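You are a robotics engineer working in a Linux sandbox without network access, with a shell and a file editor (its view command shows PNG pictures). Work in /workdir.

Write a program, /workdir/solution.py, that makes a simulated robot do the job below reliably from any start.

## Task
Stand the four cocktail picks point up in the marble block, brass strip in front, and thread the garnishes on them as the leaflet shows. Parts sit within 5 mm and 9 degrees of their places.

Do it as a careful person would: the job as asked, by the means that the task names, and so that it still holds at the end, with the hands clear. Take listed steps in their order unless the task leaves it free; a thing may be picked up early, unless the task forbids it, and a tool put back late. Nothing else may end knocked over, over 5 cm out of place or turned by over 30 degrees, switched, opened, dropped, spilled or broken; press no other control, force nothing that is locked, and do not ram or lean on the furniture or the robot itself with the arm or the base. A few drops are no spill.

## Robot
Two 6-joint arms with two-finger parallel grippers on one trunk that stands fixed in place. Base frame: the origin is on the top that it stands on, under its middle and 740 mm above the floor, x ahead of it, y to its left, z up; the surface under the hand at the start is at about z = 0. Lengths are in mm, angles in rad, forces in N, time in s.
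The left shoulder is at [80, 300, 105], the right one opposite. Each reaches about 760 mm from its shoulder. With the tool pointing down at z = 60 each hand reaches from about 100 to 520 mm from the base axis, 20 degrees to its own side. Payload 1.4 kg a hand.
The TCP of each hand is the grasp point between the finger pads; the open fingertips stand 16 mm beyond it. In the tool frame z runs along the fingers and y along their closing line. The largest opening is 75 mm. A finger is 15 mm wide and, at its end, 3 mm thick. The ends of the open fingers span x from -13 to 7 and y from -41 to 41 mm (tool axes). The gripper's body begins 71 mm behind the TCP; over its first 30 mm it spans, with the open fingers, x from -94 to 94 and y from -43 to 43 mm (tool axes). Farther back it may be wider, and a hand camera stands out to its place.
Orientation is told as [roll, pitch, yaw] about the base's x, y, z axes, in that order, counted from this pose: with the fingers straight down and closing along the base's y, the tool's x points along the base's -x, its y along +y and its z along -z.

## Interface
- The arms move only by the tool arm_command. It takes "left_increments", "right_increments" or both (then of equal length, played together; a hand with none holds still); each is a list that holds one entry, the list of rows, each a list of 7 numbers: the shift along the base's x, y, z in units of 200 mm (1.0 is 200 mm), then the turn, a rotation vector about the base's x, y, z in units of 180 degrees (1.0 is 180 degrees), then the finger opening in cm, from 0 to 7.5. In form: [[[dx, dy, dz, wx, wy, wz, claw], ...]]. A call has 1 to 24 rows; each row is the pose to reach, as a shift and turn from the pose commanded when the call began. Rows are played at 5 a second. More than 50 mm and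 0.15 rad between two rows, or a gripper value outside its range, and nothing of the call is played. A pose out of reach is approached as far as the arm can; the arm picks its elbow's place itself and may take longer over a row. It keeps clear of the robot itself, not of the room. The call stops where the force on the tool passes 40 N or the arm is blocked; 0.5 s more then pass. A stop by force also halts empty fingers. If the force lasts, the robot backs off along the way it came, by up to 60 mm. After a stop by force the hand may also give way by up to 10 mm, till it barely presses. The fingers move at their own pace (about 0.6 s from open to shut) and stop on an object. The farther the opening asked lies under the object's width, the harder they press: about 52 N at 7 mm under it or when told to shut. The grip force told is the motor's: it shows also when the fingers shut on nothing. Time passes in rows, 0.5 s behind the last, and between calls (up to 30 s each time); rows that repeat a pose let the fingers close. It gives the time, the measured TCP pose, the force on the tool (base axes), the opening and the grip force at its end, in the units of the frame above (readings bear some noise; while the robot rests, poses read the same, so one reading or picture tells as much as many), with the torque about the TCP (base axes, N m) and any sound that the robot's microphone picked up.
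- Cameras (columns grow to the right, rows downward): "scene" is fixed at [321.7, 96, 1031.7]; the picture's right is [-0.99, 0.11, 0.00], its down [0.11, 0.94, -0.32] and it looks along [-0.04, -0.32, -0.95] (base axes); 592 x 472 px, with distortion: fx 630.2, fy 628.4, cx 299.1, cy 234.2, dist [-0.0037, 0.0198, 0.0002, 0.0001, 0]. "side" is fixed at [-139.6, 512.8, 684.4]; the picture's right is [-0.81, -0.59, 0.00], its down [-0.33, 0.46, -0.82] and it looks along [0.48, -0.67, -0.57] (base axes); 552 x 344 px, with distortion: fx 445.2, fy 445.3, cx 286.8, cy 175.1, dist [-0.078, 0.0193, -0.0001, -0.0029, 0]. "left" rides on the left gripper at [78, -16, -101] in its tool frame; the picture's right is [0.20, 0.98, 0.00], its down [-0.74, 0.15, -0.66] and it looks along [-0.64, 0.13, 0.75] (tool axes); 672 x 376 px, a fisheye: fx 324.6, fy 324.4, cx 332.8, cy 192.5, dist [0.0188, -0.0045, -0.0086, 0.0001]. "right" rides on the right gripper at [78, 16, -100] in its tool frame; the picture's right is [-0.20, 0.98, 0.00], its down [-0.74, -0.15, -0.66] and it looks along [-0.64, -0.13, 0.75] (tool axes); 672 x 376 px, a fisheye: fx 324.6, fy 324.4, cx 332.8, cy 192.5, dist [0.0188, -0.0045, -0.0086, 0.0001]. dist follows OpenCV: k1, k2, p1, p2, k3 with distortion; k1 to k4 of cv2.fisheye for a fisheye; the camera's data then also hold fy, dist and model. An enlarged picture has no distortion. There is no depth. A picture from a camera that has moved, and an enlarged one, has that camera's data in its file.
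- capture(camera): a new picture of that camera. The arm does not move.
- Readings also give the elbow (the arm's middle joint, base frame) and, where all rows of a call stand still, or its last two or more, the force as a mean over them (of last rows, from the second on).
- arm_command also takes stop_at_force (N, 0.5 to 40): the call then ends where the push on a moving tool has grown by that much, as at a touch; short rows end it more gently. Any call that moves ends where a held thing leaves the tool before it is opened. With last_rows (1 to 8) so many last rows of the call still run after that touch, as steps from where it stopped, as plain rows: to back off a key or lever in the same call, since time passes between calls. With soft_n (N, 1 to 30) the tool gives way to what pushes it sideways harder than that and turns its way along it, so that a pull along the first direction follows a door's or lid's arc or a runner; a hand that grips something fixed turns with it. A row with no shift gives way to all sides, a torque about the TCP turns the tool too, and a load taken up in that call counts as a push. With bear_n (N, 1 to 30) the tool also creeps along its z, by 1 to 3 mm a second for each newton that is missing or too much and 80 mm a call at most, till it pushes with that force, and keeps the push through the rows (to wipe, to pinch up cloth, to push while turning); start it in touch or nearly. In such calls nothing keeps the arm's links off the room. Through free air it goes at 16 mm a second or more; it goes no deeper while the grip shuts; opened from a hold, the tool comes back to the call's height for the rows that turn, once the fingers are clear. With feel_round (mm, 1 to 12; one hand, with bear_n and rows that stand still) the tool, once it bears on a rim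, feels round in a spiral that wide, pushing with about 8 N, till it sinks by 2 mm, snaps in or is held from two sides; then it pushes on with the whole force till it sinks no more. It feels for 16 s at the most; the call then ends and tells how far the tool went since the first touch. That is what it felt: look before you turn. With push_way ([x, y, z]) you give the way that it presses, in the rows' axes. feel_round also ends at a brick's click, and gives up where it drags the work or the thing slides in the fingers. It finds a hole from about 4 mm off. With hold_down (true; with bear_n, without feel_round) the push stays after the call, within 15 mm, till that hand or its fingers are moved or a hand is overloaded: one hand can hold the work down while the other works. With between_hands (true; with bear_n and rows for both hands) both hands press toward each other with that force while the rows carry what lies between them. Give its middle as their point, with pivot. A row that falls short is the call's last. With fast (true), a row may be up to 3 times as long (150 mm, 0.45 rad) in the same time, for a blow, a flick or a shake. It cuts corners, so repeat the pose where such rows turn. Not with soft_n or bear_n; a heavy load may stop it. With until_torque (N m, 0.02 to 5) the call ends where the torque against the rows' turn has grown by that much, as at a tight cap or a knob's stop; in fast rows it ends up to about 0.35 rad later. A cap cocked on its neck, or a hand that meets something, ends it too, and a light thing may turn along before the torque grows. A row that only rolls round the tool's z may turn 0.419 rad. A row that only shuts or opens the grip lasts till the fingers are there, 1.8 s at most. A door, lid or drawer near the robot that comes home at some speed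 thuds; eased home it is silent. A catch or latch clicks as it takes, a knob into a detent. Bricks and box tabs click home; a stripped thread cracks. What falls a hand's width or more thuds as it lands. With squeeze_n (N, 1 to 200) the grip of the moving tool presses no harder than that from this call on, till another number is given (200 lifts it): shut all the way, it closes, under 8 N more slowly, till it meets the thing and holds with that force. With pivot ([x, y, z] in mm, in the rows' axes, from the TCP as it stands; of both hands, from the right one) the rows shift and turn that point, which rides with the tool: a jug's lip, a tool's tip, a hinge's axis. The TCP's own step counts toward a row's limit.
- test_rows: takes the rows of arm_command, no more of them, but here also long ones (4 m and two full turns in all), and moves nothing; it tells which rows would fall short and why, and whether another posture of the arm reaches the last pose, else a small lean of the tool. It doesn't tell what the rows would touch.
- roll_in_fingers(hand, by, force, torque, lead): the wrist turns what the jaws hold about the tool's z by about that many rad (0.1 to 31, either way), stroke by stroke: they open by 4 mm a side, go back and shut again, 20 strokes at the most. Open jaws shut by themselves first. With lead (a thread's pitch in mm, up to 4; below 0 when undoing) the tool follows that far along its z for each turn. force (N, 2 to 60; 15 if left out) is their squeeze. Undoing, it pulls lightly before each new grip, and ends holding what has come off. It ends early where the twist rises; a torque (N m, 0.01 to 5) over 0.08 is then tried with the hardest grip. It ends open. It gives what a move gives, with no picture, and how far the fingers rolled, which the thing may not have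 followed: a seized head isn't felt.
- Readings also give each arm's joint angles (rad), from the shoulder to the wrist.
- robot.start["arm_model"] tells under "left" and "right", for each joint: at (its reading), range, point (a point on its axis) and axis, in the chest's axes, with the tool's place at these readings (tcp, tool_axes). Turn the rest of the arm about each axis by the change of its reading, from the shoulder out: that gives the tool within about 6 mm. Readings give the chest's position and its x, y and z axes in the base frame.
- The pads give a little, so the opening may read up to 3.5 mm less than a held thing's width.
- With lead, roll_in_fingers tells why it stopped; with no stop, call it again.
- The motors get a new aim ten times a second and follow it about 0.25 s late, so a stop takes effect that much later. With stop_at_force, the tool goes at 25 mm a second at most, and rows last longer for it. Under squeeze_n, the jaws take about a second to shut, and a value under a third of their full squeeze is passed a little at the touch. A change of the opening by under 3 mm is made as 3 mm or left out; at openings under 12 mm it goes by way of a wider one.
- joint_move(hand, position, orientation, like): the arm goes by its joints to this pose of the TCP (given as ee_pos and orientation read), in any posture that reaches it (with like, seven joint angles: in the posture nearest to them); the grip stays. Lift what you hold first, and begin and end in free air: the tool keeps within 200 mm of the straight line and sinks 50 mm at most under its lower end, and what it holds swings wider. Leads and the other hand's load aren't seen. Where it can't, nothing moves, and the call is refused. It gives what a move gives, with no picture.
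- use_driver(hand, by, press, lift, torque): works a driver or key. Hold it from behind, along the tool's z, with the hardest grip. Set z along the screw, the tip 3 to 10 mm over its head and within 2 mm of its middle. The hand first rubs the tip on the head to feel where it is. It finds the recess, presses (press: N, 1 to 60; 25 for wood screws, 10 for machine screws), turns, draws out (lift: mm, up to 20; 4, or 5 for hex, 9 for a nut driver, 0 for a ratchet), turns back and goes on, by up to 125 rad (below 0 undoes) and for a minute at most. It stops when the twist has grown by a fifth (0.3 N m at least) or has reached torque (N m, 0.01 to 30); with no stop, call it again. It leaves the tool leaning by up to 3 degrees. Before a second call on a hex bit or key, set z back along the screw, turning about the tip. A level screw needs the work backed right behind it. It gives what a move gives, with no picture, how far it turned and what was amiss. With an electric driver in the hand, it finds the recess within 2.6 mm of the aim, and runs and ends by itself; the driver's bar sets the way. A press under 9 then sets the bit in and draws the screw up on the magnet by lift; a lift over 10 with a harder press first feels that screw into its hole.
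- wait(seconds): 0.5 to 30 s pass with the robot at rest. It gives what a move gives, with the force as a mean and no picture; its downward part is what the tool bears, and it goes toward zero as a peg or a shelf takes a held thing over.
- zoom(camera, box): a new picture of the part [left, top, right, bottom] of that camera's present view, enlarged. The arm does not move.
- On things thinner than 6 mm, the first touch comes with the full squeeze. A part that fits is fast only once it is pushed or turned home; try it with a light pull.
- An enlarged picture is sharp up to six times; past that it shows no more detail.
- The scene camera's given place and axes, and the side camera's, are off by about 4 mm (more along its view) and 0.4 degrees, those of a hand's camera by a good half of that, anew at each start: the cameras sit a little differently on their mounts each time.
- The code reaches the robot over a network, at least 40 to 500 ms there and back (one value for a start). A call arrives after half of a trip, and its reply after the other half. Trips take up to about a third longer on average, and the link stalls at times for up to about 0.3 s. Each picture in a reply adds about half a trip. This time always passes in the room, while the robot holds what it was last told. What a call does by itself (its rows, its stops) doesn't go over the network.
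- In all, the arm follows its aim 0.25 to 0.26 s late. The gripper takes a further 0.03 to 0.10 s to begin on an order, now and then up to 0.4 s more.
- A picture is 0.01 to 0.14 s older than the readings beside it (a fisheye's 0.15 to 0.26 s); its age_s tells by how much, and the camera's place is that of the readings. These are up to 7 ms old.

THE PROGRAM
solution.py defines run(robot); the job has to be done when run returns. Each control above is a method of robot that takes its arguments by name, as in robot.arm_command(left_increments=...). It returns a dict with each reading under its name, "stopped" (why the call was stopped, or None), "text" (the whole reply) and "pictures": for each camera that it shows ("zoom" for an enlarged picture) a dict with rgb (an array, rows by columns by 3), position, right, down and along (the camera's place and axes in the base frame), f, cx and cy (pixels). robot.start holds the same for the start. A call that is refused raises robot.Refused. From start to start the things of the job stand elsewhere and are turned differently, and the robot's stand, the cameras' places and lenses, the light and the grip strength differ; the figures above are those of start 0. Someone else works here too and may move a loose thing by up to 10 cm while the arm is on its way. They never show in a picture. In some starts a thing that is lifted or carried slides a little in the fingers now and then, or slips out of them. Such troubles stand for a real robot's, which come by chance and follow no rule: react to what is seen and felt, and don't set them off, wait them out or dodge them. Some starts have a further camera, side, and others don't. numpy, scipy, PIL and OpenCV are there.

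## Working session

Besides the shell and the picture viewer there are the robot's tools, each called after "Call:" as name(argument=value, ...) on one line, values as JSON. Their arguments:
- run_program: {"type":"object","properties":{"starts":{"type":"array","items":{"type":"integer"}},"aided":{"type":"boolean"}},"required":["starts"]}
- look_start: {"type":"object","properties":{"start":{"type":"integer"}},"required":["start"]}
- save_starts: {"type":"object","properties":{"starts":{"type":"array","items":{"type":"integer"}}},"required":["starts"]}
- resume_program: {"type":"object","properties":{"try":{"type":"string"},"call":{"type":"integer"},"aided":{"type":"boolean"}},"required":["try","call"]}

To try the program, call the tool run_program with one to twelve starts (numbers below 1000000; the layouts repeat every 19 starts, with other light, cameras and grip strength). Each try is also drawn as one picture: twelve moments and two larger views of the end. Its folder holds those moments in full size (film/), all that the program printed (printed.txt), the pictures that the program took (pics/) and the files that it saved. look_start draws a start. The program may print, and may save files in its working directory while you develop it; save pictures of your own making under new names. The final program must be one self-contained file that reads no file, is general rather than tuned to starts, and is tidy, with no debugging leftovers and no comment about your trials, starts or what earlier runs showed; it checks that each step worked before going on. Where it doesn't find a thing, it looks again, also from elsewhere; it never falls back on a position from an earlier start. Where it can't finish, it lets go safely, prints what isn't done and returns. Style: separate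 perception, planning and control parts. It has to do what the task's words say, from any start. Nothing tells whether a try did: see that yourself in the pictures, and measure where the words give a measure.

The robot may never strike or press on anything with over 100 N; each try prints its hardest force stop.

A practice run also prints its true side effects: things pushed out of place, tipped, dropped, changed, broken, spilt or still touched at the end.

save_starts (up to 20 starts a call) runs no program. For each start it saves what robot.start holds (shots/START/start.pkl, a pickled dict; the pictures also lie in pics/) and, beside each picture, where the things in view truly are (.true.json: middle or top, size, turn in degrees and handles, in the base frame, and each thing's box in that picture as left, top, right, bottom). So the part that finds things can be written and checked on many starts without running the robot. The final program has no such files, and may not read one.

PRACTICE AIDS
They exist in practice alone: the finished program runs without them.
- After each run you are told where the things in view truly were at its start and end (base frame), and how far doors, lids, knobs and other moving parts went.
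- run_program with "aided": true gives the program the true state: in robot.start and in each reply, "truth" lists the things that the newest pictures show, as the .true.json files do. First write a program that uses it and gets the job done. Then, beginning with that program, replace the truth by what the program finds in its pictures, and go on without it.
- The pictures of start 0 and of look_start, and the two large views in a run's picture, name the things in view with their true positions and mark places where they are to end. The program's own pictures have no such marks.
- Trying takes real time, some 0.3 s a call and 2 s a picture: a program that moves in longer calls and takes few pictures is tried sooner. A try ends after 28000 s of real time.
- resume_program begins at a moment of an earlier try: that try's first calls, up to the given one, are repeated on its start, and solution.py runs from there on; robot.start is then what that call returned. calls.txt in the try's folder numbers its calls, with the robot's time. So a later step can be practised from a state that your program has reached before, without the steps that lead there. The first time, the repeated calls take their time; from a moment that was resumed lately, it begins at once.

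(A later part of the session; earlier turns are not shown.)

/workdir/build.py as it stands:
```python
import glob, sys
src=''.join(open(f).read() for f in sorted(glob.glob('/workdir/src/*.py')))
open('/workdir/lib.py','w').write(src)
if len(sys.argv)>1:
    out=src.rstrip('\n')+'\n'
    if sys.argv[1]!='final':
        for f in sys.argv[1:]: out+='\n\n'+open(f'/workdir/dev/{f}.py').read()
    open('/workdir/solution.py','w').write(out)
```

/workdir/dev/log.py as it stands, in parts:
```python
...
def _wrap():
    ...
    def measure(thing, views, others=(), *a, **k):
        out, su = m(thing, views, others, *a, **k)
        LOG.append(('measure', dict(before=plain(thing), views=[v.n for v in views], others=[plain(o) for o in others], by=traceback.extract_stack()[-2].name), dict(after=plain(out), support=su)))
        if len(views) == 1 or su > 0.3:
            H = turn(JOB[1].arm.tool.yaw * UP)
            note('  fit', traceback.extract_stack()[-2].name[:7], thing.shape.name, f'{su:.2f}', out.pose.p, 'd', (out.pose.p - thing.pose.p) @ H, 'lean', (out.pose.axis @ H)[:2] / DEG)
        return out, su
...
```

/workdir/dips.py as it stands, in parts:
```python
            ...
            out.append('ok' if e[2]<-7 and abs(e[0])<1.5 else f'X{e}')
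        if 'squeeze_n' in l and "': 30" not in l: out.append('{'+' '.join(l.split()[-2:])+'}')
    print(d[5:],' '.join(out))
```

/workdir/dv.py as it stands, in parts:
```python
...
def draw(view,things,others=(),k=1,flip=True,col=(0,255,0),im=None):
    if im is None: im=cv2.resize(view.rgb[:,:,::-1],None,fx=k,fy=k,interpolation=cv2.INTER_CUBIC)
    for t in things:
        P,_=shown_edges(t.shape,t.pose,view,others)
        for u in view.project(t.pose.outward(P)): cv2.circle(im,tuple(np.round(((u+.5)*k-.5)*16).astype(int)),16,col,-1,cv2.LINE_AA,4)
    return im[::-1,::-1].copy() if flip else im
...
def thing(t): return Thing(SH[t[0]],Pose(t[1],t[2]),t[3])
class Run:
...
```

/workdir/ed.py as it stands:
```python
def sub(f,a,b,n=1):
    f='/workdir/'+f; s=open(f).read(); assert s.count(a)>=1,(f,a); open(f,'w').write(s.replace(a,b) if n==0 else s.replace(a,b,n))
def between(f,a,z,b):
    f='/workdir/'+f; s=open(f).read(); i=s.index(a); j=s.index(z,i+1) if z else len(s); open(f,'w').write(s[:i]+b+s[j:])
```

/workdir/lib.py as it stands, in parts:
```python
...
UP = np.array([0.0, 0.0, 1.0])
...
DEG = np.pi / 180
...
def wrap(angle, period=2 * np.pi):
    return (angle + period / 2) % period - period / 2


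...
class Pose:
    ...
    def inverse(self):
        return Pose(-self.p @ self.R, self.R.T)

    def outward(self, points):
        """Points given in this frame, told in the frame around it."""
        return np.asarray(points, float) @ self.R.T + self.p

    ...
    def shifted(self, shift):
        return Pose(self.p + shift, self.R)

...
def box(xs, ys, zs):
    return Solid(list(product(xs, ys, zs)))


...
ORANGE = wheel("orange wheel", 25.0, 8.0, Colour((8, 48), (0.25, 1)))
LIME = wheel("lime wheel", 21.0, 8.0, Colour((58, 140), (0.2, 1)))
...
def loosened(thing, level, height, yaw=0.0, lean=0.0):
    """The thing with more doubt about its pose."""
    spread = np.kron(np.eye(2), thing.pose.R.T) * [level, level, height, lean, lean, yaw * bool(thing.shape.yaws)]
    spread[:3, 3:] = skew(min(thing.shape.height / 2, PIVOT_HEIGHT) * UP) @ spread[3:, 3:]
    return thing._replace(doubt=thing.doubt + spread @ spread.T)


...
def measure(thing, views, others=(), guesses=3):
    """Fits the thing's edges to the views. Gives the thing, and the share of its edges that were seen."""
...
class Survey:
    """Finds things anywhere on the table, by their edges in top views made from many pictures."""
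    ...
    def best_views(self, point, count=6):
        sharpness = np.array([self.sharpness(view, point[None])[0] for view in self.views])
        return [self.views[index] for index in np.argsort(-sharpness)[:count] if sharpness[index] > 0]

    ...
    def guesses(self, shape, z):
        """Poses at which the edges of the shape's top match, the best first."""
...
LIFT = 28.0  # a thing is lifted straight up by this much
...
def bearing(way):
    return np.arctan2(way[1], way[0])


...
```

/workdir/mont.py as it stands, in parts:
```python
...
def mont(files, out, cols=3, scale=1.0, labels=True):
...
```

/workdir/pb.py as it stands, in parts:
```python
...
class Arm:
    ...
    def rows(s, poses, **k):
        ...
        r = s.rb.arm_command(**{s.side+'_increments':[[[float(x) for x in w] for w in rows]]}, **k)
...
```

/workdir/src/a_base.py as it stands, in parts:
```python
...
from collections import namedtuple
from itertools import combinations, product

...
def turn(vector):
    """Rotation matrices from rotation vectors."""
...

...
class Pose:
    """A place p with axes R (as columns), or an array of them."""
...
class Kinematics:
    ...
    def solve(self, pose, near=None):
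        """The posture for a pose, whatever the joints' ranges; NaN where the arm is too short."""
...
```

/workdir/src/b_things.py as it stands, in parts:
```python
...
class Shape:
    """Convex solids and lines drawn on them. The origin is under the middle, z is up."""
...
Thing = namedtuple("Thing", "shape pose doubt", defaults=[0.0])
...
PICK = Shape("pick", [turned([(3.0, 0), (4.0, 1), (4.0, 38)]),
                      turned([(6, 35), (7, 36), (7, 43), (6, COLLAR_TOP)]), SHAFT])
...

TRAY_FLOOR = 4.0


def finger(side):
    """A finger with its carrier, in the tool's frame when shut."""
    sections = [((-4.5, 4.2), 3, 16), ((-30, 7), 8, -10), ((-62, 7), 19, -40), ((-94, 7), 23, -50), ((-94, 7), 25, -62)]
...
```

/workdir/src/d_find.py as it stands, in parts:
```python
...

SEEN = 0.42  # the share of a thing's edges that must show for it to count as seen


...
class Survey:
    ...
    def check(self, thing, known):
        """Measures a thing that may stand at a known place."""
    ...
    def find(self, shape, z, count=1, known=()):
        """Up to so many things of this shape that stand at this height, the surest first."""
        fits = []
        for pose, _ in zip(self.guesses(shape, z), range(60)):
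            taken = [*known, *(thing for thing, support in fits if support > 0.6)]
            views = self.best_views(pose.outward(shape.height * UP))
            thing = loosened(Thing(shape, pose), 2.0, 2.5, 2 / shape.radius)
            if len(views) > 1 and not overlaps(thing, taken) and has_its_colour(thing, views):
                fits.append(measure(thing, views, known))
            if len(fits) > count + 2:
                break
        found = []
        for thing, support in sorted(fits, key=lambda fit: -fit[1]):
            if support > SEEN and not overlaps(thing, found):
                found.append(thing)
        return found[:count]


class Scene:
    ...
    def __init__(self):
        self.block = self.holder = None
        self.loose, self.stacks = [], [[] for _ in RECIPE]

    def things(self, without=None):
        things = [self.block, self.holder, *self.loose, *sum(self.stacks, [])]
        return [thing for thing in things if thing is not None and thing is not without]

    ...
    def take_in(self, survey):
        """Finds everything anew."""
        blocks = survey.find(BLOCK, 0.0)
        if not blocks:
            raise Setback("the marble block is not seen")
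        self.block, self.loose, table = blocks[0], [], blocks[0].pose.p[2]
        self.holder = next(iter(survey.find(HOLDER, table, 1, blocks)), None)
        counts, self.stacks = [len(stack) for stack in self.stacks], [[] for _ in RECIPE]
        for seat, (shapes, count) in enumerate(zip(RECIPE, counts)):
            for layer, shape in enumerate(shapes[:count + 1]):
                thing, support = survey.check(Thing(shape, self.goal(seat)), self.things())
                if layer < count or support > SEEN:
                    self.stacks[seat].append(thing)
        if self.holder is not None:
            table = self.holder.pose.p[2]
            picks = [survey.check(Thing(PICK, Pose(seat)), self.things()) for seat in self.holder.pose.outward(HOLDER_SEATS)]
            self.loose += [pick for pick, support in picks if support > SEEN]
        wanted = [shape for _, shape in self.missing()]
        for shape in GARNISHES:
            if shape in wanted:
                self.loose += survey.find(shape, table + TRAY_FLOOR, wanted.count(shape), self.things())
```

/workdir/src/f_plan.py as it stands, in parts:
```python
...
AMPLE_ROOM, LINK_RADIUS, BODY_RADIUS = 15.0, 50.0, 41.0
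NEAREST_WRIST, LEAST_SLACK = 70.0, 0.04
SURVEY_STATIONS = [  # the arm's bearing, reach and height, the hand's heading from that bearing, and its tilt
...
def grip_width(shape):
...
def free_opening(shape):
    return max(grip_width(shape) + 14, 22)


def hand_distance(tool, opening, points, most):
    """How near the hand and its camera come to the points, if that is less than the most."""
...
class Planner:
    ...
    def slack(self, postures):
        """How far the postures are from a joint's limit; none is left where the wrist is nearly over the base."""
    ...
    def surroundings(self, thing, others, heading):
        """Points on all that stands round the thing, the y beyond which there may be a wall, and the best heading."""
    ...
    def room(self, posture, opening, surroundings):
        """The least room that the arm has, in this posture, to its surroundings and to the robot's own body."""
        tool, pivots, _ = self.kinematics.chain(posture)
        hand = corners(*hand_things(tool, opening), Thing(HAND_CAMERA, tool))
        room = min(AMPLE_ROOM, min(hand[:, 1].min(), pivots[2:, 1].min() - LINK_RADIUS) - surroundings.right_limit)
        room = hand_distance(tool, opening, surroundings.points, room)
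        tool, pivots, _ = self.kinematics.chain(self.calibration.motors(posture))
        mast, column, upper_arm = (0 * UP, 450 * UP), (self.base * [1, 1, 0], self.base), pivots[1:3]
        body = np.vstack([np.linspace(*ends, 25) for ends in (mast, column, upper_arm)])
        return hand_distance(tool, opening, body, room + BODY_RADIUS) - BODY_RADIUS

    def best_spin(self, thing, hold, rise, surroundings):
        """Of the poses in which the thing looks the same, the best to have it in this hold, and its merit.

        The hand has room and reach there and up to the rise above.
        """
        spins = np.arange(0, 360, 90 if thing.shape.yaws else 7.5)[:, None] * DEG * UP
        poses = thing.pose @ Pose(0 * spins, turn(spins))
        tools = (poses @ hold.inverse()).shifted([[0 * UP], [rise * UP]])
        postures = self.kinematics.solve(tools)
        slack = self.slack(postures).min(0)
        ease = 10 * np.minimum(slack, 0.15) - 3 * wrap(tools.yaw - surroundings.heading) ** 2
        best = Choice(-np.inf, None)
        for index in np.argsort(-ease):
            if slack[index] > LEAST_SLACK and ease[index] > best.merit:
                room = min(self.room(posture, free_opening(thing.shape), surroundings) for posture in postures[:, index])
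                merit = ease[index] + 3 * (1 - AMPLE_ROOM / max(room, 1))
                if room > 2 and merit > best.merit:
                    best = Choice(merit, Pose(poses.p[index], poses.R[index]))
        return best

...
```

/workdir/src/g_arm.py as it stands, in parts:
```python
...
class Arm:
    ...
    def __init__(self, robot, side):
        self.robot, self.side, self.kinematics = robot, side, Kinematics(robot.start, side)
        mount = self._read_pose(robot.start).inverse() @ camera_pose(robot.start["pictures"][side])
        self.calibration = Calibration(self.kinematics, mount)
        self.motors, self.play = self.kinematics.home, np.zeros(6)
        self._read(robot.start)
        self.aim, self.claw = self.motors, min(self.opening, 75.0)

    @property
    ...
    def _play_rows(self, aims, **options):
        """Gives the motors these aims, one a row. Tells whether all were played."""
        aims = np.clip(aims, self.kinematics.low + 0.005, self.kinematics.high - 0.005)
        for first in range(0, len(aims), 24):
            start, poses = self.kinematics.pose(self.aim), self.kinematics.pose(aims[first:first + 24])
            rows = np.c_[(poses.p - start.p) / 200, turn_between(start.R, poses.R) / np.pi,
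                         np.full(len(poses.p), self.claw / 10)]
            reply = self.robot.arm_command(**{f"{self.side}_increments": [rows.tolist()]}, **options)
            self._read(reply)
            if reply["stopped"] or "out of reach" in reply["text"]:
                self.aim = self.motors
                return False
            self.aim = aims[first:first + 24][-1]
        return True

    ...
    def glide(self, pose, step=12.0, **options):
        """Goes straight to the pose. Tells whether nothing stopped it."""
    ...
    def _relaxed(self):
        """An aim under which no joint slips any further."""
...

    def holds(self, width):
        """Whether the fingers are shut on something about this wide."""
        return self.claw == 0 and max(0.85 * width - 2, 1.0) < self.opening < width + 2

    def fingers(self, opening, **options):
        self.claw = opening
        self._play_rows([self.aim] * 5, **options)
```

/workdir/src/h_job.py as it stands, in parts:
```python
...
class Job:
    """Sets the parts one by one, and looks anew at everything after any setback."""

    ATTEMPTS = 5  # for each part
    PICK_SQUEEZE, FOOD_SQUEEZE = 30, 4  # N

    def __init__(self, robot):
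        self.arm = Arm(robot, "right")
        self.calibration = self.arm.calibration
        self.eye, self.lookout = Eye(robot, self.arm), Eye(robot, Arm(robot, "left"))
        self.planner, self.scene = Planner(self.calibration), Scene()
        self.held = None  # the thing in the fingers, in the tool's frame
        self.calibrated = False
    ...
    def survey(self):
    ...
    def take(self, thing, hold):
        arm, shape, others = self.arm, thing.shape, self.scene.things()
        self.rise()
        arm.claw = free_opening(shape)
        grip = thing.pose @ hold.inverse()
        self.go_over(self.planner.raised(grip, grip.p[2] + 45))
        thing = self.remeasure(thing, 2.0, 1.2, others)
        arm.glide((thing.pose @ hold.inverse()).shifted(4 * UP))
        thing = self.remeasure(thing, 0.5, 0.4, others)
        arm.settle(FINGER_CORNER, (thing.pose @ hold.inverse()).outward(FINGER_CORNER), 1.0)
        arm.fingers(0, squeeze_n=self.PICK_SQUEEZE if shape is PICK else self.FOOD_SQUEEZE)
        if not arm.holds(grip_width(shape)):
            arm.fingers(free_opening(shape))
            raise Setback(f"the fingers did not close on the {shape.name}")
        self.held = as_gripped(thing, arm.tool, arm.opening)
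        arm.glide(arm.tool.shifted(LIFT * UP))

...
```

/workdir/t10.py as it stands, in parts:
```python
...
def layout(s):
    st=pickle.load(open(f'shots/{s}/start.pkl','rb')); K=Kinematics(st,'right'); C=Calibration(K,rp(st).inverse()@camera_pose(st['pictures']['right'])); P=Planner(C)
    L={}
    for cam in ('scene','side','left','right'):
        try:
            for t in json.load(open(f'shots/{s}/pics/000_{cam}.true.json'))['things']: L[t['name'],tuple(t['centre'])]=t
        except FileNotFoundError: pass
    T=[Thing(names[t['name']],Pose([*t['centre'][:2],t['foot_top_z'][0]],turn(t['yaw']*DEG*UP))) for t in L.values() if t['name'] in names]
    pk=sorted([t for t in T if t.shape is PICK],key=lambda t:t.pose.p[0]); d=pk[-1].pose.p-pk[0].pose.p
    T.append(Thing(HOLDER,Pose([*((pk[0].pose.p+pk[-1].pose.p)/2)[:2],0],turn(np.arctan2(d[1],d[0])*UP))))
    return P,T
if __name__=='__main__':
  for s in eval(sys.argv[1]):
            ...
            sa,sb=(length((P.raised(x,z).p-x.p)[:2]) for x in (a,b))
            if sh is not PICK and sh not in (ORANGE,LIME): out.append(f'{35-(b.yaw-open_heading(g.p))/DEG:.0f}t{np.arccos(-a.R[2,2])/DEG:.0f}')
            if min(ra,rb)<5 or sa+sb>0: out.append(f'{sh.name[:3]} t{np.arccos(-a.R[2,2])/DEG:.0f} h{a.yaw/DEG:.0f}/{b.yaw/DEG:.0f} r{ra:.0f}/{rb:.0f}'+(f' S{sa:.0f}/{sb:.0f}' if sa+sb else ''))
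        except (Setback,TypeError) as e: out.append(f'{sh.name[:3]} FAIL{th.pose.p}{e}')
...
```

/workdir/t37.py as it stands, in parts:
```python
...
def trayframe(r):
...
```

```bash
cd /workdir && sed -n 1,10p runs/017_start34/notes.txt && grep -n "== \|SETBACK" runs/017_start34/notes.txt | head -50 && awk '/== TAKE lime/,/== TAKE pearl/' runs/017_start34/notes.txt | cut -c1-170; cat runs/017_start34/printed.txt; tail -3 runs/017_start34/calls.txt | cut -c1-200
```

```text
1  glide 1 True [ 394.1 -295.1  148.7] err [-0.3 -0.  -1.5] F [1.2, -0.4, -1.3] op 75.1
2  travel 1 None [ 390.2 -300.   148.5] err [-0.1 -0.1 -0.8] F [2.6, -0.1, 0.7] op 14.3
4  travel 1 None [ 385.2 -252.3  158.6] err [-0.  -0.8 -0.8] F [-2.9, -1.3, -2.8] op 14.3
6  travel 1 None [ 306.1 -244.7  223.9] err [-0.3  0.1 -2.2] F [1.6, 1.3, 1.7] op 14.3
8  travel 1 None [ 290.1 -231.2  150. ] err [ 0.4 -1.4 -0.7] F [-0.2, 0.3, 0.4] op 14.3
10  travel 1 None [ 228.1 -284.2  173.5] err [-0.1  1.  -0.1] F [1.4, -0.2, 1.1] op 14.3
13  travel 2 None [ 262.  -225.8  225.8] err [0.2 1.2 1.4] F [0.0, -1.5, -0.9] op 14.3
15  travel 1 None [ 350.1 -223.7  148.5] err [-0.3  0.5  0. ] F [-3.4, 0.4, -1.7] op 14.3
17  travel 1 None [ 359.8 -159.2  148.5] err [ 0.7  1.2 -3.4] F [2.7, -0.5, 0.5] op 14.3
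19  travel 1 None [ 289.9 -192.1  263.9] err [ 0.  -1.   0.3] F [0.4, 0.1, -1.2] op 14.3
38:38 == SURVEY [0, 0, 0, 0] ['pic', 'pic', 'pic', 'pic', 'ora', 'ora', 'lim', 'che', 'che', 'che', 'che', 'oli', 'oli', 'pin', 'can', 'pea']
43:42 == TAKE pick [ 469.4 -475.1    1.6] tilt 25 heading 0
51:53 == PUT pick heading 0
77:77 == TAKE pick [ 425.7 -486.7    1.7] tilt 25 heading 0
86:87 == PUT pick heading -7
112:103 == TAKE pick [ 382.6 -498.3    2.1] tilt 29 heading -60
121:112 == PUT pick heading -7
147:130 == TAKE pick [ 339.1 -510.     2.4] tilt 29 heading -30
156:139 == PUT pick heading -7
182:158 == TAKE cherry [ 335.4 -214.3    1.9] tilt 29 heading 15
191:167 == PUT cherry heading 1
222:189 == TAKE candied ginger [ 257.6 -352.4    3. ] tilt 29 heading -94
231:201 == PUT candied ginger heading 1
262:222 == TAKE olive [ 332.3 -274.2    2.3] tilt 29 heading 7
271:230 == PUT olive heading -7
302:255 == TAKE pineapple cube [ 270.1 -128.2    2.6] tilt 29 heading -3
311:263 == PUT pineapple cube heading 1
342:289 == TAKE orange wheel [ 334.6 -140.9    2.2] tilt 29 heading 30
351:297 == PUT orange wheel heading -7
382:319 == TAKE lime wheel [ 213.7 -237.7    4. ] tilt 26 heading -7
391:329 == PUT lime wheel heading 61
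422:348 == TAKE pearl onion [ 276.6 -241.     3.1] tilt 29 heading 15
431:356 == PUT pearl onion heading -7
462:375 == TAKE orange wheel [ 323.1 -347.     2.4] tilt 29 heading -7
471:385 == PUT orange wheel heading 1
502:406 == TAKE cherry [ 274.9 -185.7    2.9] tilt 29 heading 30
511:418 == PUT cherry heading 1
542:437 == TAKE cherry [ 269.  -296.     2.6] tilt 29 heading -22
551:449 == PUT cherry heading 1
582:471 == TAKE olive [ 220.4 -125.2    3.4] tilt 29 heading 45
586:474 SETBACK the olive is not seen where it should be
618:512 == SURVEY [4, 4, 3, 3] ['che', 'oli']
623:516 == TAKE olive [ 252.6 -173.7    3.8] tilt 29 heading 30
631:523 == PUT olive heading -7
662:541 == TAKE cherry [ 207.4 -349.5    3.6] tilt 26 heading -52
671:549 == PUT cherry heading -7
319 == TAKE lime wheel [ 213.7 -237.7    4. ] tilt 26 heading -7
320  glide 1 True [ 475.2 -147.9  149. ] err [-0.8 -0.5  0.3] F [-3.2, -1.9, -2.1] op 62.1
321  travel 1 None [ 212.2 -237.5   50.6] err [-0.1 -0.3  0.4] F [0.2, 0.6, 0.8] op 56.2
322   fit measure lime wheel 0.88 [ 214.4 -237.4    4.3] d [0.7 0.4 0.3] lean [0.1 0. ]
323  glide 1 True [ 212.9 -237.2    9.9] err [-0.9 -1.2 -0.8] F [-0.5, 0.7, 1.1] op 56.2
324   fit measure lime wheel 0.86 [ 214.4 -237.1    4.7] d [-0.1  0.3  0.4] lean [0.2 0.1]
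327  settle 3 True [ 212.9 -236.9    6.3] err [0.3 0.4 0. ] F [0.2, 0.8, -0.5] op 56.2
328  fingers (0,) {'squeeze_n': 4} -> 39.4 4.3
329  glide 1 True [ 214.4 -237.    32.7] err [-0.5 -0.3 -0. ] F [0.1, -0.1, -2.1] op 39.4
329 == PUT lime wheel heading 61
330  glide 1 True [ 213.8 -237.3  147.1] err [ 0.4  0.3 -1.3] F [-0.2, -1.7, -1.7] op 39.4
331  travel 1 None [ 476.9 -209.3  152.2] err [-1.3 -0.2  0.4] F [-3.5, 0.3, -2.5] op 39.4
333   fit orient marble block 0.70 [ 469.3 -240.8   -5.1] d [-0.1  0.1  0. ] lean [ 0.2 -0.1]
333   fit triangu lime wheel 0.70 [ 476.4 -210.4  152.5] d [ 0.1 -0.  -0.1] lean [0.7 0.3]
333   fit measure lime wheel 0.79 [ 476.2 -210.   152.6] d [0.3 0.5 0. ] lean [0.7 0.2]
333   fit triangu pick 0.71 [ 477.2 -209.6    4.1] d [0.  0.  0.3] lean [-0.4 -0.2]
333   fit measure pick 0.56 [ 476.6 -208.8    4.6] d [0.4 0.9 0.5] lean [0.1 0.5]
334  glide 1 True [ 475.7 -208.1  130.6] err [-1.8  0.4 -4.2] F [4.7, 0.8, 2.1] op 39.4
335  settle 1 True [ 475.7 -208.1  122.6] err [0.1 0.8 4.4] F [5.0, 0.2, 2.1] op 39.4
337   fit orient marble block 0.71 [ 469.4 -240.7   -5.2] d [ 0.  0. -0.] lean [ 0.2 -0.2]
337   fit triangu lime wheel 0.72 [ 475.1 -207.5  126.9] d [ 0.1 -0.  -0.1] lean [-0.  -0.4]
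337   fit measure lime wheel 0.79 [ 475.1 -207.5  126.9] d [ 0.  -0.   0.1] lean [-0.1 -0.5]
337   fit triangu pick 0.71 [ 477.2 -209.6    4.1] d [-0.  -0.   0.3] lean [-0.3 -0.1]
337   fit measure pick 0.64 [ 476.7 -209.     4.6] d [0.3 0.8 0.5] lean [0.1 0.5]
338  settle 1 True [ 475.8 -208.4  122.6] err [-0.2  0.5  4.1] F [1.0, 0.8, -0.2] op 39.4
339  dip 1 None 112.58738411976324 err [ 0.  -0.1 -8.9] F [-1.3, -0.9, 0.1] op 39.4
341   fit orient marble block 0.72 [ 469.3 -240.8   -5.2] d [-0.1  0.1 -0.1] lean [ 0.2 -0.2]
341   fit triangu lime wheel 0.65 [ 475.8 -208.3  113.8] d [ 0.  -0.   0.1] lean [ 1.3 -1.7]
341   fit measure lime wheel 0.79 [ 475.9 -208.3  113.7] d [ 0.   0.  -0.2] lean [ 1.2 -1.8]
341   fit triangu pick 0.73 [ 477.2 -209.6    4.1] d [ 0.  -0.   0.3] lean [-0.5 -0.1]
341   fit measure pick 0.48 [ 476.8 -209.1    5.2] d [0.2 0.6 1.1] lean [0.3 1.2]
342  glide 1 True [ 477.4 -209.5   63.6] err [ 0.5  0.7 -1.9] F [1.2, 0.1, 0.6] op 39.4
344   fit orient marble block 0.74 [ 469.6 -240.6   -5.1] d [ 0.2 -0.1 -0. ] lean [ 0.2 -0.2]
344   fit triangu lime wheel 0.61 [ 477.4 -208.1   62.2] d [ 0.7 -0.   0.6] lean [ 0.1 -0.3]
344   fit measure lime wheel 0.75 [ 477.5 -208.1   61.4] d [ 0.  -0.  -0.9] lean [-0.2 -0.4]
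344   fit triangu pick 0.66 [ 477.2 -209.6    4.5] d [0.  0.  0.7] lean [ 1.3 -1.4]
344   fit measure pick 0.60 [ 476.2 -208.3    4.3] d [ 0.7  1.6 -0.2] lean [ 1.5 -1.3]
346  settle 2 True [ 477.4 -209.5   63.6] err [0.5 0.2 0.8] F [-3.0, -0.2, -0.8] op 39.4
347  fingers (np.float64(54.0),) {} -> 54.3 0.1
348   fit measure lime wheel 0.79 [ 475.1 -208.8   61.9] d [-0.5  2.4  1.3] lean [-0.2 -0.7]
348 == TAKE pearl onion [ 276.6 -241.     3.1] tilt 29 heading 15
calls 577 real 1160 cpu 90 setbacks ['474 the olive is not seen where it should be']
575 739.1 s arm_command
576 739.1 s zoom
577 741.0 s arm_command
```

```bash
cd /workdir && cp -r src src_019 && cat > e1.py <<'EOF'
from ed import *
# grip
sub('src/g_arm.py','''        self.aim, self.claw = self.motors, min(self.opening, 75.0)
''','''        self.aim, self.claw, self.squeeze = self.motors, min(self.opening, 75.0), 30
''')
sub('src/g_arm.py','''[rows.tolist()]}, **options)''','''[rows.tolist()]}, squeeze_n=self.squeeze, **options)''')
between('src/g_arm.py','    def holds(self',None,'''    def holds(self, width):
        """Whether the fingers are shut on something about this wide."""
        return self.claw == 0 and max(0.85 * width - 2, 1.0) < self.opening < width + 1.5

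    def fingers(self, opening):
        self.claw = opening
        self._play_rows([self._relaxed()] * 5)

    def grip(self, width):
        """Shuts the fingers, which may take a while under a light squeeze. Tells whether they hold."""
        for _ in range(3):
            self.fingers(0)
            if self.opening < width + 0.3:
                break
        return self.holds(width)


''')
sub('src/h_job.py','30, 4  # N','30, 1  # N')
sub('src/h_job.py','''        arm.glide((thing.pose @ hold.inverse()).shifted(4 * UP))
''','''        arm.squeeze = self.PICK_SQUEEZE if shape is PICK else self.FOOD_SQUEEZE
        arm.glide((thing.pose @ hold.inverse()).shifted(4 * UP))
''')
sub('src/h_job.py','''        arm.fingers(0, squeeze_n=self.PICK_SQUEEZE if shape is PICK else self.FOOD_SQUEEZE)
        if not arm.holds(grip_width(shape)):
''','''        if not arm.grip(grip_width(shape)):
''')
# planner
sub('src/f_plan.py','''        ease = 10 * np.minimum(slack, 0.15) - 3 * wrap''','''        ease = 1 - AMPLE_SLACK / slack.clip(0.005, AMPLE_SLACK) - 3 * wrap''')
sub('src/f_plan.py','if slack[index] > LEAST_SLACK and','if slack[index] > 0 and')
sub('src/f_plan.py','if room > 2 and','if room > 1 and')
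sub('src/f_plan.py','NEAREST_WRIST, LEAST_SLACK = 70.0, 0.04','NEAREST_WRIST, LEAST_SLACK, AMPLE_SLACK = 70.0, 0.04, 0.15')
# tray
sub('src/b_things.py','''TRAY_FLOOR = 4.0
''','''TRAY_FLOOR = 4.0
TRAY = Shape("tray", [box(xs, ys, (TRAY_FLOOR, 9)) for side in (-1, 1) for xs, ys in
                      (((-136, 136), (85.5 * side, 90 * side)), ((140.5 * side, 145 * side), (-81, 81)))],
             spacing=4.0, yaws=(0, np.pi))  # its rim
''')
EOF
python3 e1.py && python3 build.py && cat > t39.py <<'EOF'
from dv import *
from t37 import trayframe
import glob
ims=[]
for n in sys.argv[1:]:
    r=Run(n); V=r.survey(); T=trayframe(r); S=Survey(V); t0=time.time()
    out=[]
    for pose,_ in zip(S.guesses(TRAY,T.p[2]),range(3)):
        views=S.best_views(pose.outward(9*UP))
        th,su=measure(loosened(Thing(TRAY,pose),2,2.5,2/TRAY.radius),views)
        d=T.inverse()@th.pose; out.append(f'{su:.2f} {d.p} {wrap(d.yaw,np.pi)/DEG:.1f}')
        if len(out)==1 and len(ims)<4: ims+= [draw(v,[th],k=2) for v in views[:2]]
    print(n,out,round(time.time()-t0,1))
mont(ims,'v/a.png',2,.7)
EOF
python3 t39.py 017_start101 014_start3 017_start28 017_start34 019_start202 019_start303 019_start404 019_start505 019_start606 014_start13 014_start18 014_start2 014_start7 016_start25
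```

```text
017_start101 ['0.51 [-0.78  0.02 -0.07] 0.1', '0.43 [ 7.17  0.06 -0.24] 0.1', '0.36 [-18.    -0.16   0.62] 0.2'] 9.3
014_start3 ['0.37 [ 2.65 -1.5  -0.75] -1.0', '0.35 [ 8.21  0.22 -0.46] 0.1', '0.40 [-5.66  0.09 -0.34] -0.0'] 8.5
017_start28 ['0.48 [ 0.05 -0.33 -0.15] 0.2', '0.44 [ 7.42 -0.3  -0.18] 0.2', '0.39 [ 0.74 -6.26 -2.16] 0.2'] 8.4
017_start34 ['0.39 [ 0.12 -0.66 -0.77] -0.0', '0.35 [ 7.51 -0.92  0.4 ] -0.1', '0.38 [-6.09 -0.71  0.13] -0.1'] 11.9
019_start202 ['0.41 [-0.27 -0.15 -1.12] 0.1', '0.41 [ 5.06 -4.97  2.36] 0.0', '0.35 [-8.69 -0.19  0.07] 0.0'] 11.0
019_start303 ['0.41 [-1.02  0.5  -0.88] 0.2', '0.31 [ 6.5   0.29 -1.81] 0.6', '0.29 [ 2.21 -7.14  1.81] -1.6'] 11.2
019_start404 ['0.40 [-0.75 -1.02 -0.63] -0.2', '0.41 [ 8.51 -1.06  0.33] -0.2', '0.35 [-43.66  -0.97   0.91] -0.3'] 10.8
019_start505 ['0.45 [-0.19 -0.23  0.11] -0.0', '0.35 [ 9.8  -0.32  0.5 ] -0.1', '0.38 [-5.21 -0.25  0.18] 0.0'] 11.2
019_start606 ['0.42 [ 2.67  0.52 -0.3 ] -0.0', '0.41 [-5.76  0.59 -0.01] 0.1', '0.40 [7.81 0.56 0.03] 0.1'] 7.6
014_start13 ['0.49 [-0.45 -0.44 -0.15] 0.3', '0.42 [ 7.13 -0.35 -0.42] 0.2', '0.35 [-15.85  -0.35  -0.08] 0.3'] 12.1
014_start18 ['0.39 [-0.19  0.46 -2.06] 0.5', '0.34 [ 5.13 -0.54  0.74] -0.4', '0.31 [-15.55   0.05   0.42] 0.4'] 12.0
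014_start2 ['0.40 [ 0.18 -0.35 -1.1 ] 0.1', '0.40 [ 6.51 -0.42 -0.73] 0.0', '0.33 [-8.39 -0.58 -0.7 ] 0.1'] 11.8
014_start7 ['0.47 [-0.22 -0.72 -0.14] 0.1', '0.38 [-8.38 -0.48 -0.69] -0.0', '0.40 [ 7.76 -0.68 -0.43] -0.0'] 8.4
016_start25 ['0.49 [-0.83 -0.4   0.55] -0.0', '0.43 [ 6.47 -0.35  0.25] -0.0', '0.33 [-11.62  -0.26  -0.66] 0.0'] 11.2
```

View /workdir/v/a.png

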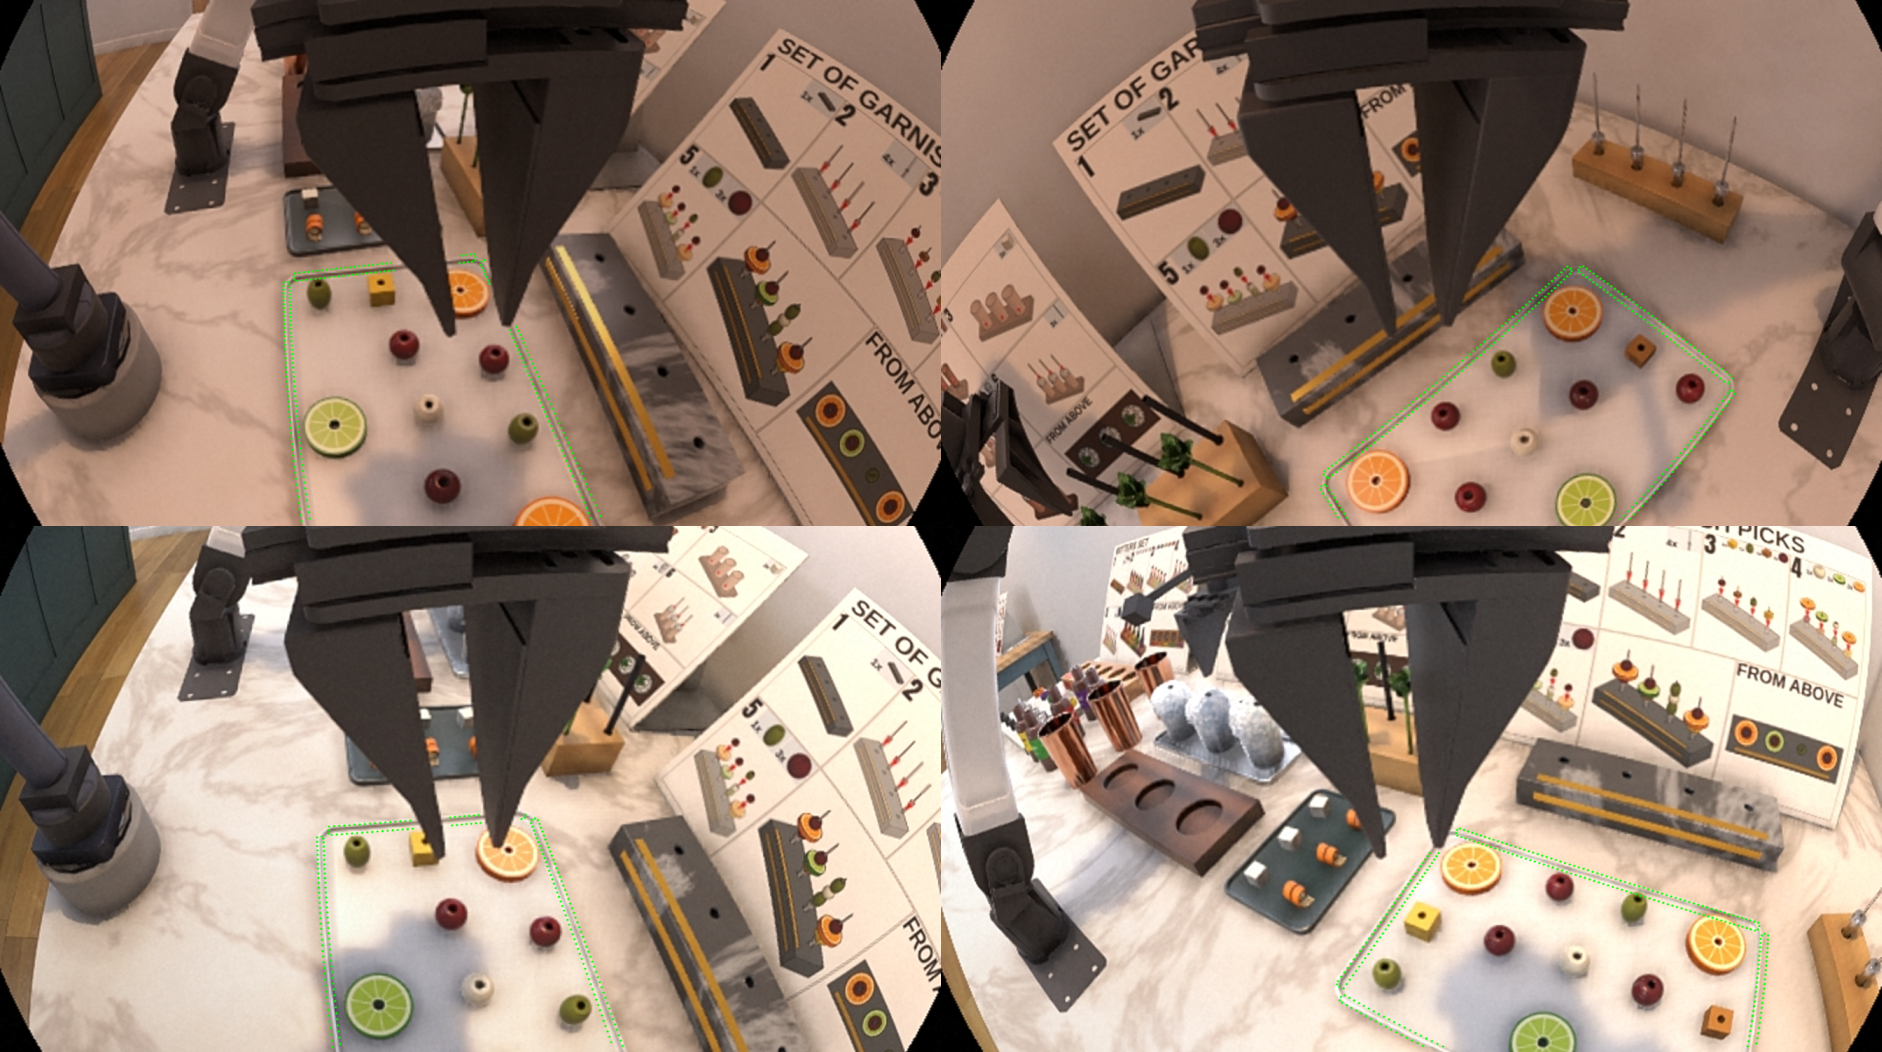

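```bash
cd /workdir && cat > e2.py <<'EOF'
from ed import *
sub('src/a_base.py','import combinations, product','import islice, product')
sub('src/d_find.py','''SEEN = 0.42  # the share of a thing's edges that must show for it to count as seen
''','''SEEN, GLIMPSED = 0.42, 0.24  # the share of a thing's edges that must show: anywhere, and in a seat
''')
sub('src/d_find.py','for pose, _ in zip(self.guesses(shape, z), range(60)):','for pose in islice(self.guesses(shape, z), 60):')
sub('src/d_find.py','self.block = self.holder = None','self.block = self.holder = self.tray = None')
sub('src/d_find.py','[self.block, self.holder, *self.loose','[self.block, self.holder, self.tray, *self.loose')
sub('src/d_find.py','if layer < count or support > SEEN:','if layer < count or support > GLIMPSED:')
sub('src/d_find.py','''for pick, support in picks if support > SEEN]
''','''for pick, support in picks if support > GLIMPSED]
        for pose in islice(survey.guesses(TRAY, table), 1):
            self.tray, _ = survey.check(Thing(TRAY, pose), blocks)
''')
sub('dev/log.py',"if len(views) == 1 or su > 0.3:","if len(views) == 1 or su > 0.2:")
sub('dips.py',"""if 'squeeze_n' in l and "': 30" not in l:""","""if 'fingers (0,)' in l:""")
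sub('t10.py',"""    return P,T
""","""    O=sorted([t.pose.p for t in T if t.shape is ORANGE],key=lambda p:p[1])
    T.append(Thing(TRAY,Pose([*((O[0]+O[1])/2)[:2],0],turn(bearing(O[0]-O[1])*UP))@Pose([0,-55,0])))
    return P,T
""")
sub('t10.py',"""            if sh is not PICK and sh not in (ORANGE,LIME): out.append""","""            if 0: out.append""")
sub('t10.py',"if min(ra,rb)<5 or sa+sb>0:","sl=min(P.slack(P.kinematics.solve(x)) for x in (a,b,a.shifted(LIFT*UP),b.shifted(rise*UP)))\n            if min(ra,rb)<6 or sa+sb>0 or sl<.08:")
sub('t10.py',"r{ra:.0f}/{rb:.0f}'","r{ra:.0f}/{rb:.0f} s{sl:.2f}'")
EOF
python3 e2.py && grep -n combinations src/*; python3 build.py log && (timeout 550 python3 t10.py 'range(0,19,2)' > /tmp/a.txt & timeout 550 python3 t10.py 'range(1,19,2)' > /tmp/b.txt; wait; cat /tmp/a.txt /tmp/b.txt)
```

```text
0 18 16 pic t29 h-46/-9 r15/15 s0.38 S15/0 ora t29 h32/-1 r5/14 s0.29 ora t20 h32/7 r4/12 s0.29
2 18 15 ora t29 h34/-3 r5/15 s0.39 ora t32 h42/5 r4/14 s0.59
4 18 16 ora t29 h40/-4 r5/14 s0.35 ora t32 h48/4 r4/15 s0.57
6 18 17 ora t29 h27/1 r5/12 s0.19 ora t26 h27/1 r4/14 s0.48 che t29 h110/1 r6/15 s0.38
8 18 17 pic t29 h-88/-6 r13/15 s0.11 S60/0 ora t29 h30/-6 r5/15 s0.17 ora t23 h30/2 r4/12 s0.41 che t32 h120/2 r6/15 s0.26 S45/0
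10 18 16 ora t29 h31/-4 r5/15 s0.38 ora t20 h31/4 r4/12 s0.33
12 18 17 ora t29 h36/-2 r5/15 s0.27 ora t20 h36/6 r4/12 s0.27
14 18 15 ora t29 h35/7 r5/12 s0.19 ora t23 h35/7 r4/13 s0.37
16 18 16 ora t29 h29/-4 r5/15 s0.33 ora t20 h29/4 r4/12 s0.30 che t29 h89/4 r4/15 s0.38 S15/0
18 18 16 pic t29 h-68/-1 r14/15 s0.21 S15/0 pic t23 h-53/-8 r4/15 s0.17 S45/0 ora t29 h26/-8 r5/14 s0.21 ora t20 h26/-1 r4/12 s0.34 che t29 h86/-1 r5/15 s0.41
1 18 17 ora t29 h34/-1 r5/15 s0.19 ora t20 h34/7 r4/12 s0.33 che t32 h124/7 r6/15 s0.37 S15/0
3 18 15 ora t29 h29/-8 r5/15 s0.32 ora t20 h29/0 r4/12 s0.33
5 18 15 ora t29 h32/-7 r6/15 s0.44 ora t35 h-35/1 r5/14 s0.54
7 18 17 pic t23 h-46/-11 r12/15 s0.19 S45/0 ora t29 h29/-3 r5/14 s0.14 ora t23 h29/5 r4/13 s0.42 che t32 h142/5 r7/15 s0.20 S30/0
9 18 15 ora t26 h41/46 r5/15 s0.23 ora t20 h41/1 r4/12 s0.32 che t29 h101/1 r4/15 s0.33
11 18 16 ora t29 h27/-12 r5/15 s0.29 ora t35 h35/-4 r4/14 s0.52
13 18 17 ora t29 h25/-10 r5/15 s0.21 ora t20 h25/-2 r4/12 s0.36 che t38 h115/-2 r6/15 s0.38 S30/0
15 18 15 ora t29 h27/-8 r5/15 s0.44 ora t35 h-40/0 r5/14 s0.52
17 18 15 ora t29 h25/-5 r5/15 s0.33 ora t23 h25/3 r4/12 s0.42 che t26 h-5/3 r6/15 s0.36
```

```bash
cd /workdir && cat > e3.py <<'EOF'
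from ed import *
sub('src/f_plan.py','''        room = hand_distance(tool, opening, surroundings.points, room)
''','''        low = surroundings.points[:, 2] < 14  # only the fingertips come near these, and need less room
        room = hand_distance(tool, opening, surroundings.points[~low], room)
        room = 2.5 * hand_distance(tool, opening, surroundings.points[low], room / 2.5)
''')
sub('src/f_plan.py','return max(grip_width(shape) + 14, 22)','return np.clip(grip_width(shape) + 14, 22, 61)')
sub('t10.py','min(ra,rb)<6','min(ra,rb)<8')
EOF
python3 e3.py; python3 build.py log && (timeout 550 python3 t10.py 'range(0,19,2)' > /tmp/a.txt & timeout 550 python3 t10.py 'range(1,19,2)' > /tmp/b.txt; wait; cat /tmp/a.txt /tmp/b.txt)
```

```text
0 18 14 pic t29 h-46/-9 r15/15 s0.38 S15/0
2 18 14 
4 18 15 
6 18 14 
8 18 16 pic t29 h-88/-6 r13/15 s0.11 S60/0 che t32 h128/2 r13/15 s0.20 S45/0
10 18 14 
12 18 15 
14 18 13 
16 18 15 che t29 h89/4 r11/15 s0.38 S15/0
18 18 15 pic t29 h-68/-1 r14/15 s0.21 S15/0 pic t23 h-53/-8 r4/15 s0.17 S45/0
1 18 16 che t41 h102/7 r11/15 s0.36 S15/0
3 18 14 
5 18 14 
7 18 15 pic t23 h-46/-11 r12/15 s0.19 S45/0 che t35 h142/5 r15/15 s0.12 S45/0
9 18 14 
11 18 14 
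13 18 15 che t41 h115/-2 r15/15 s0.35 S30/0
15 18 13 
17 18 13 
```

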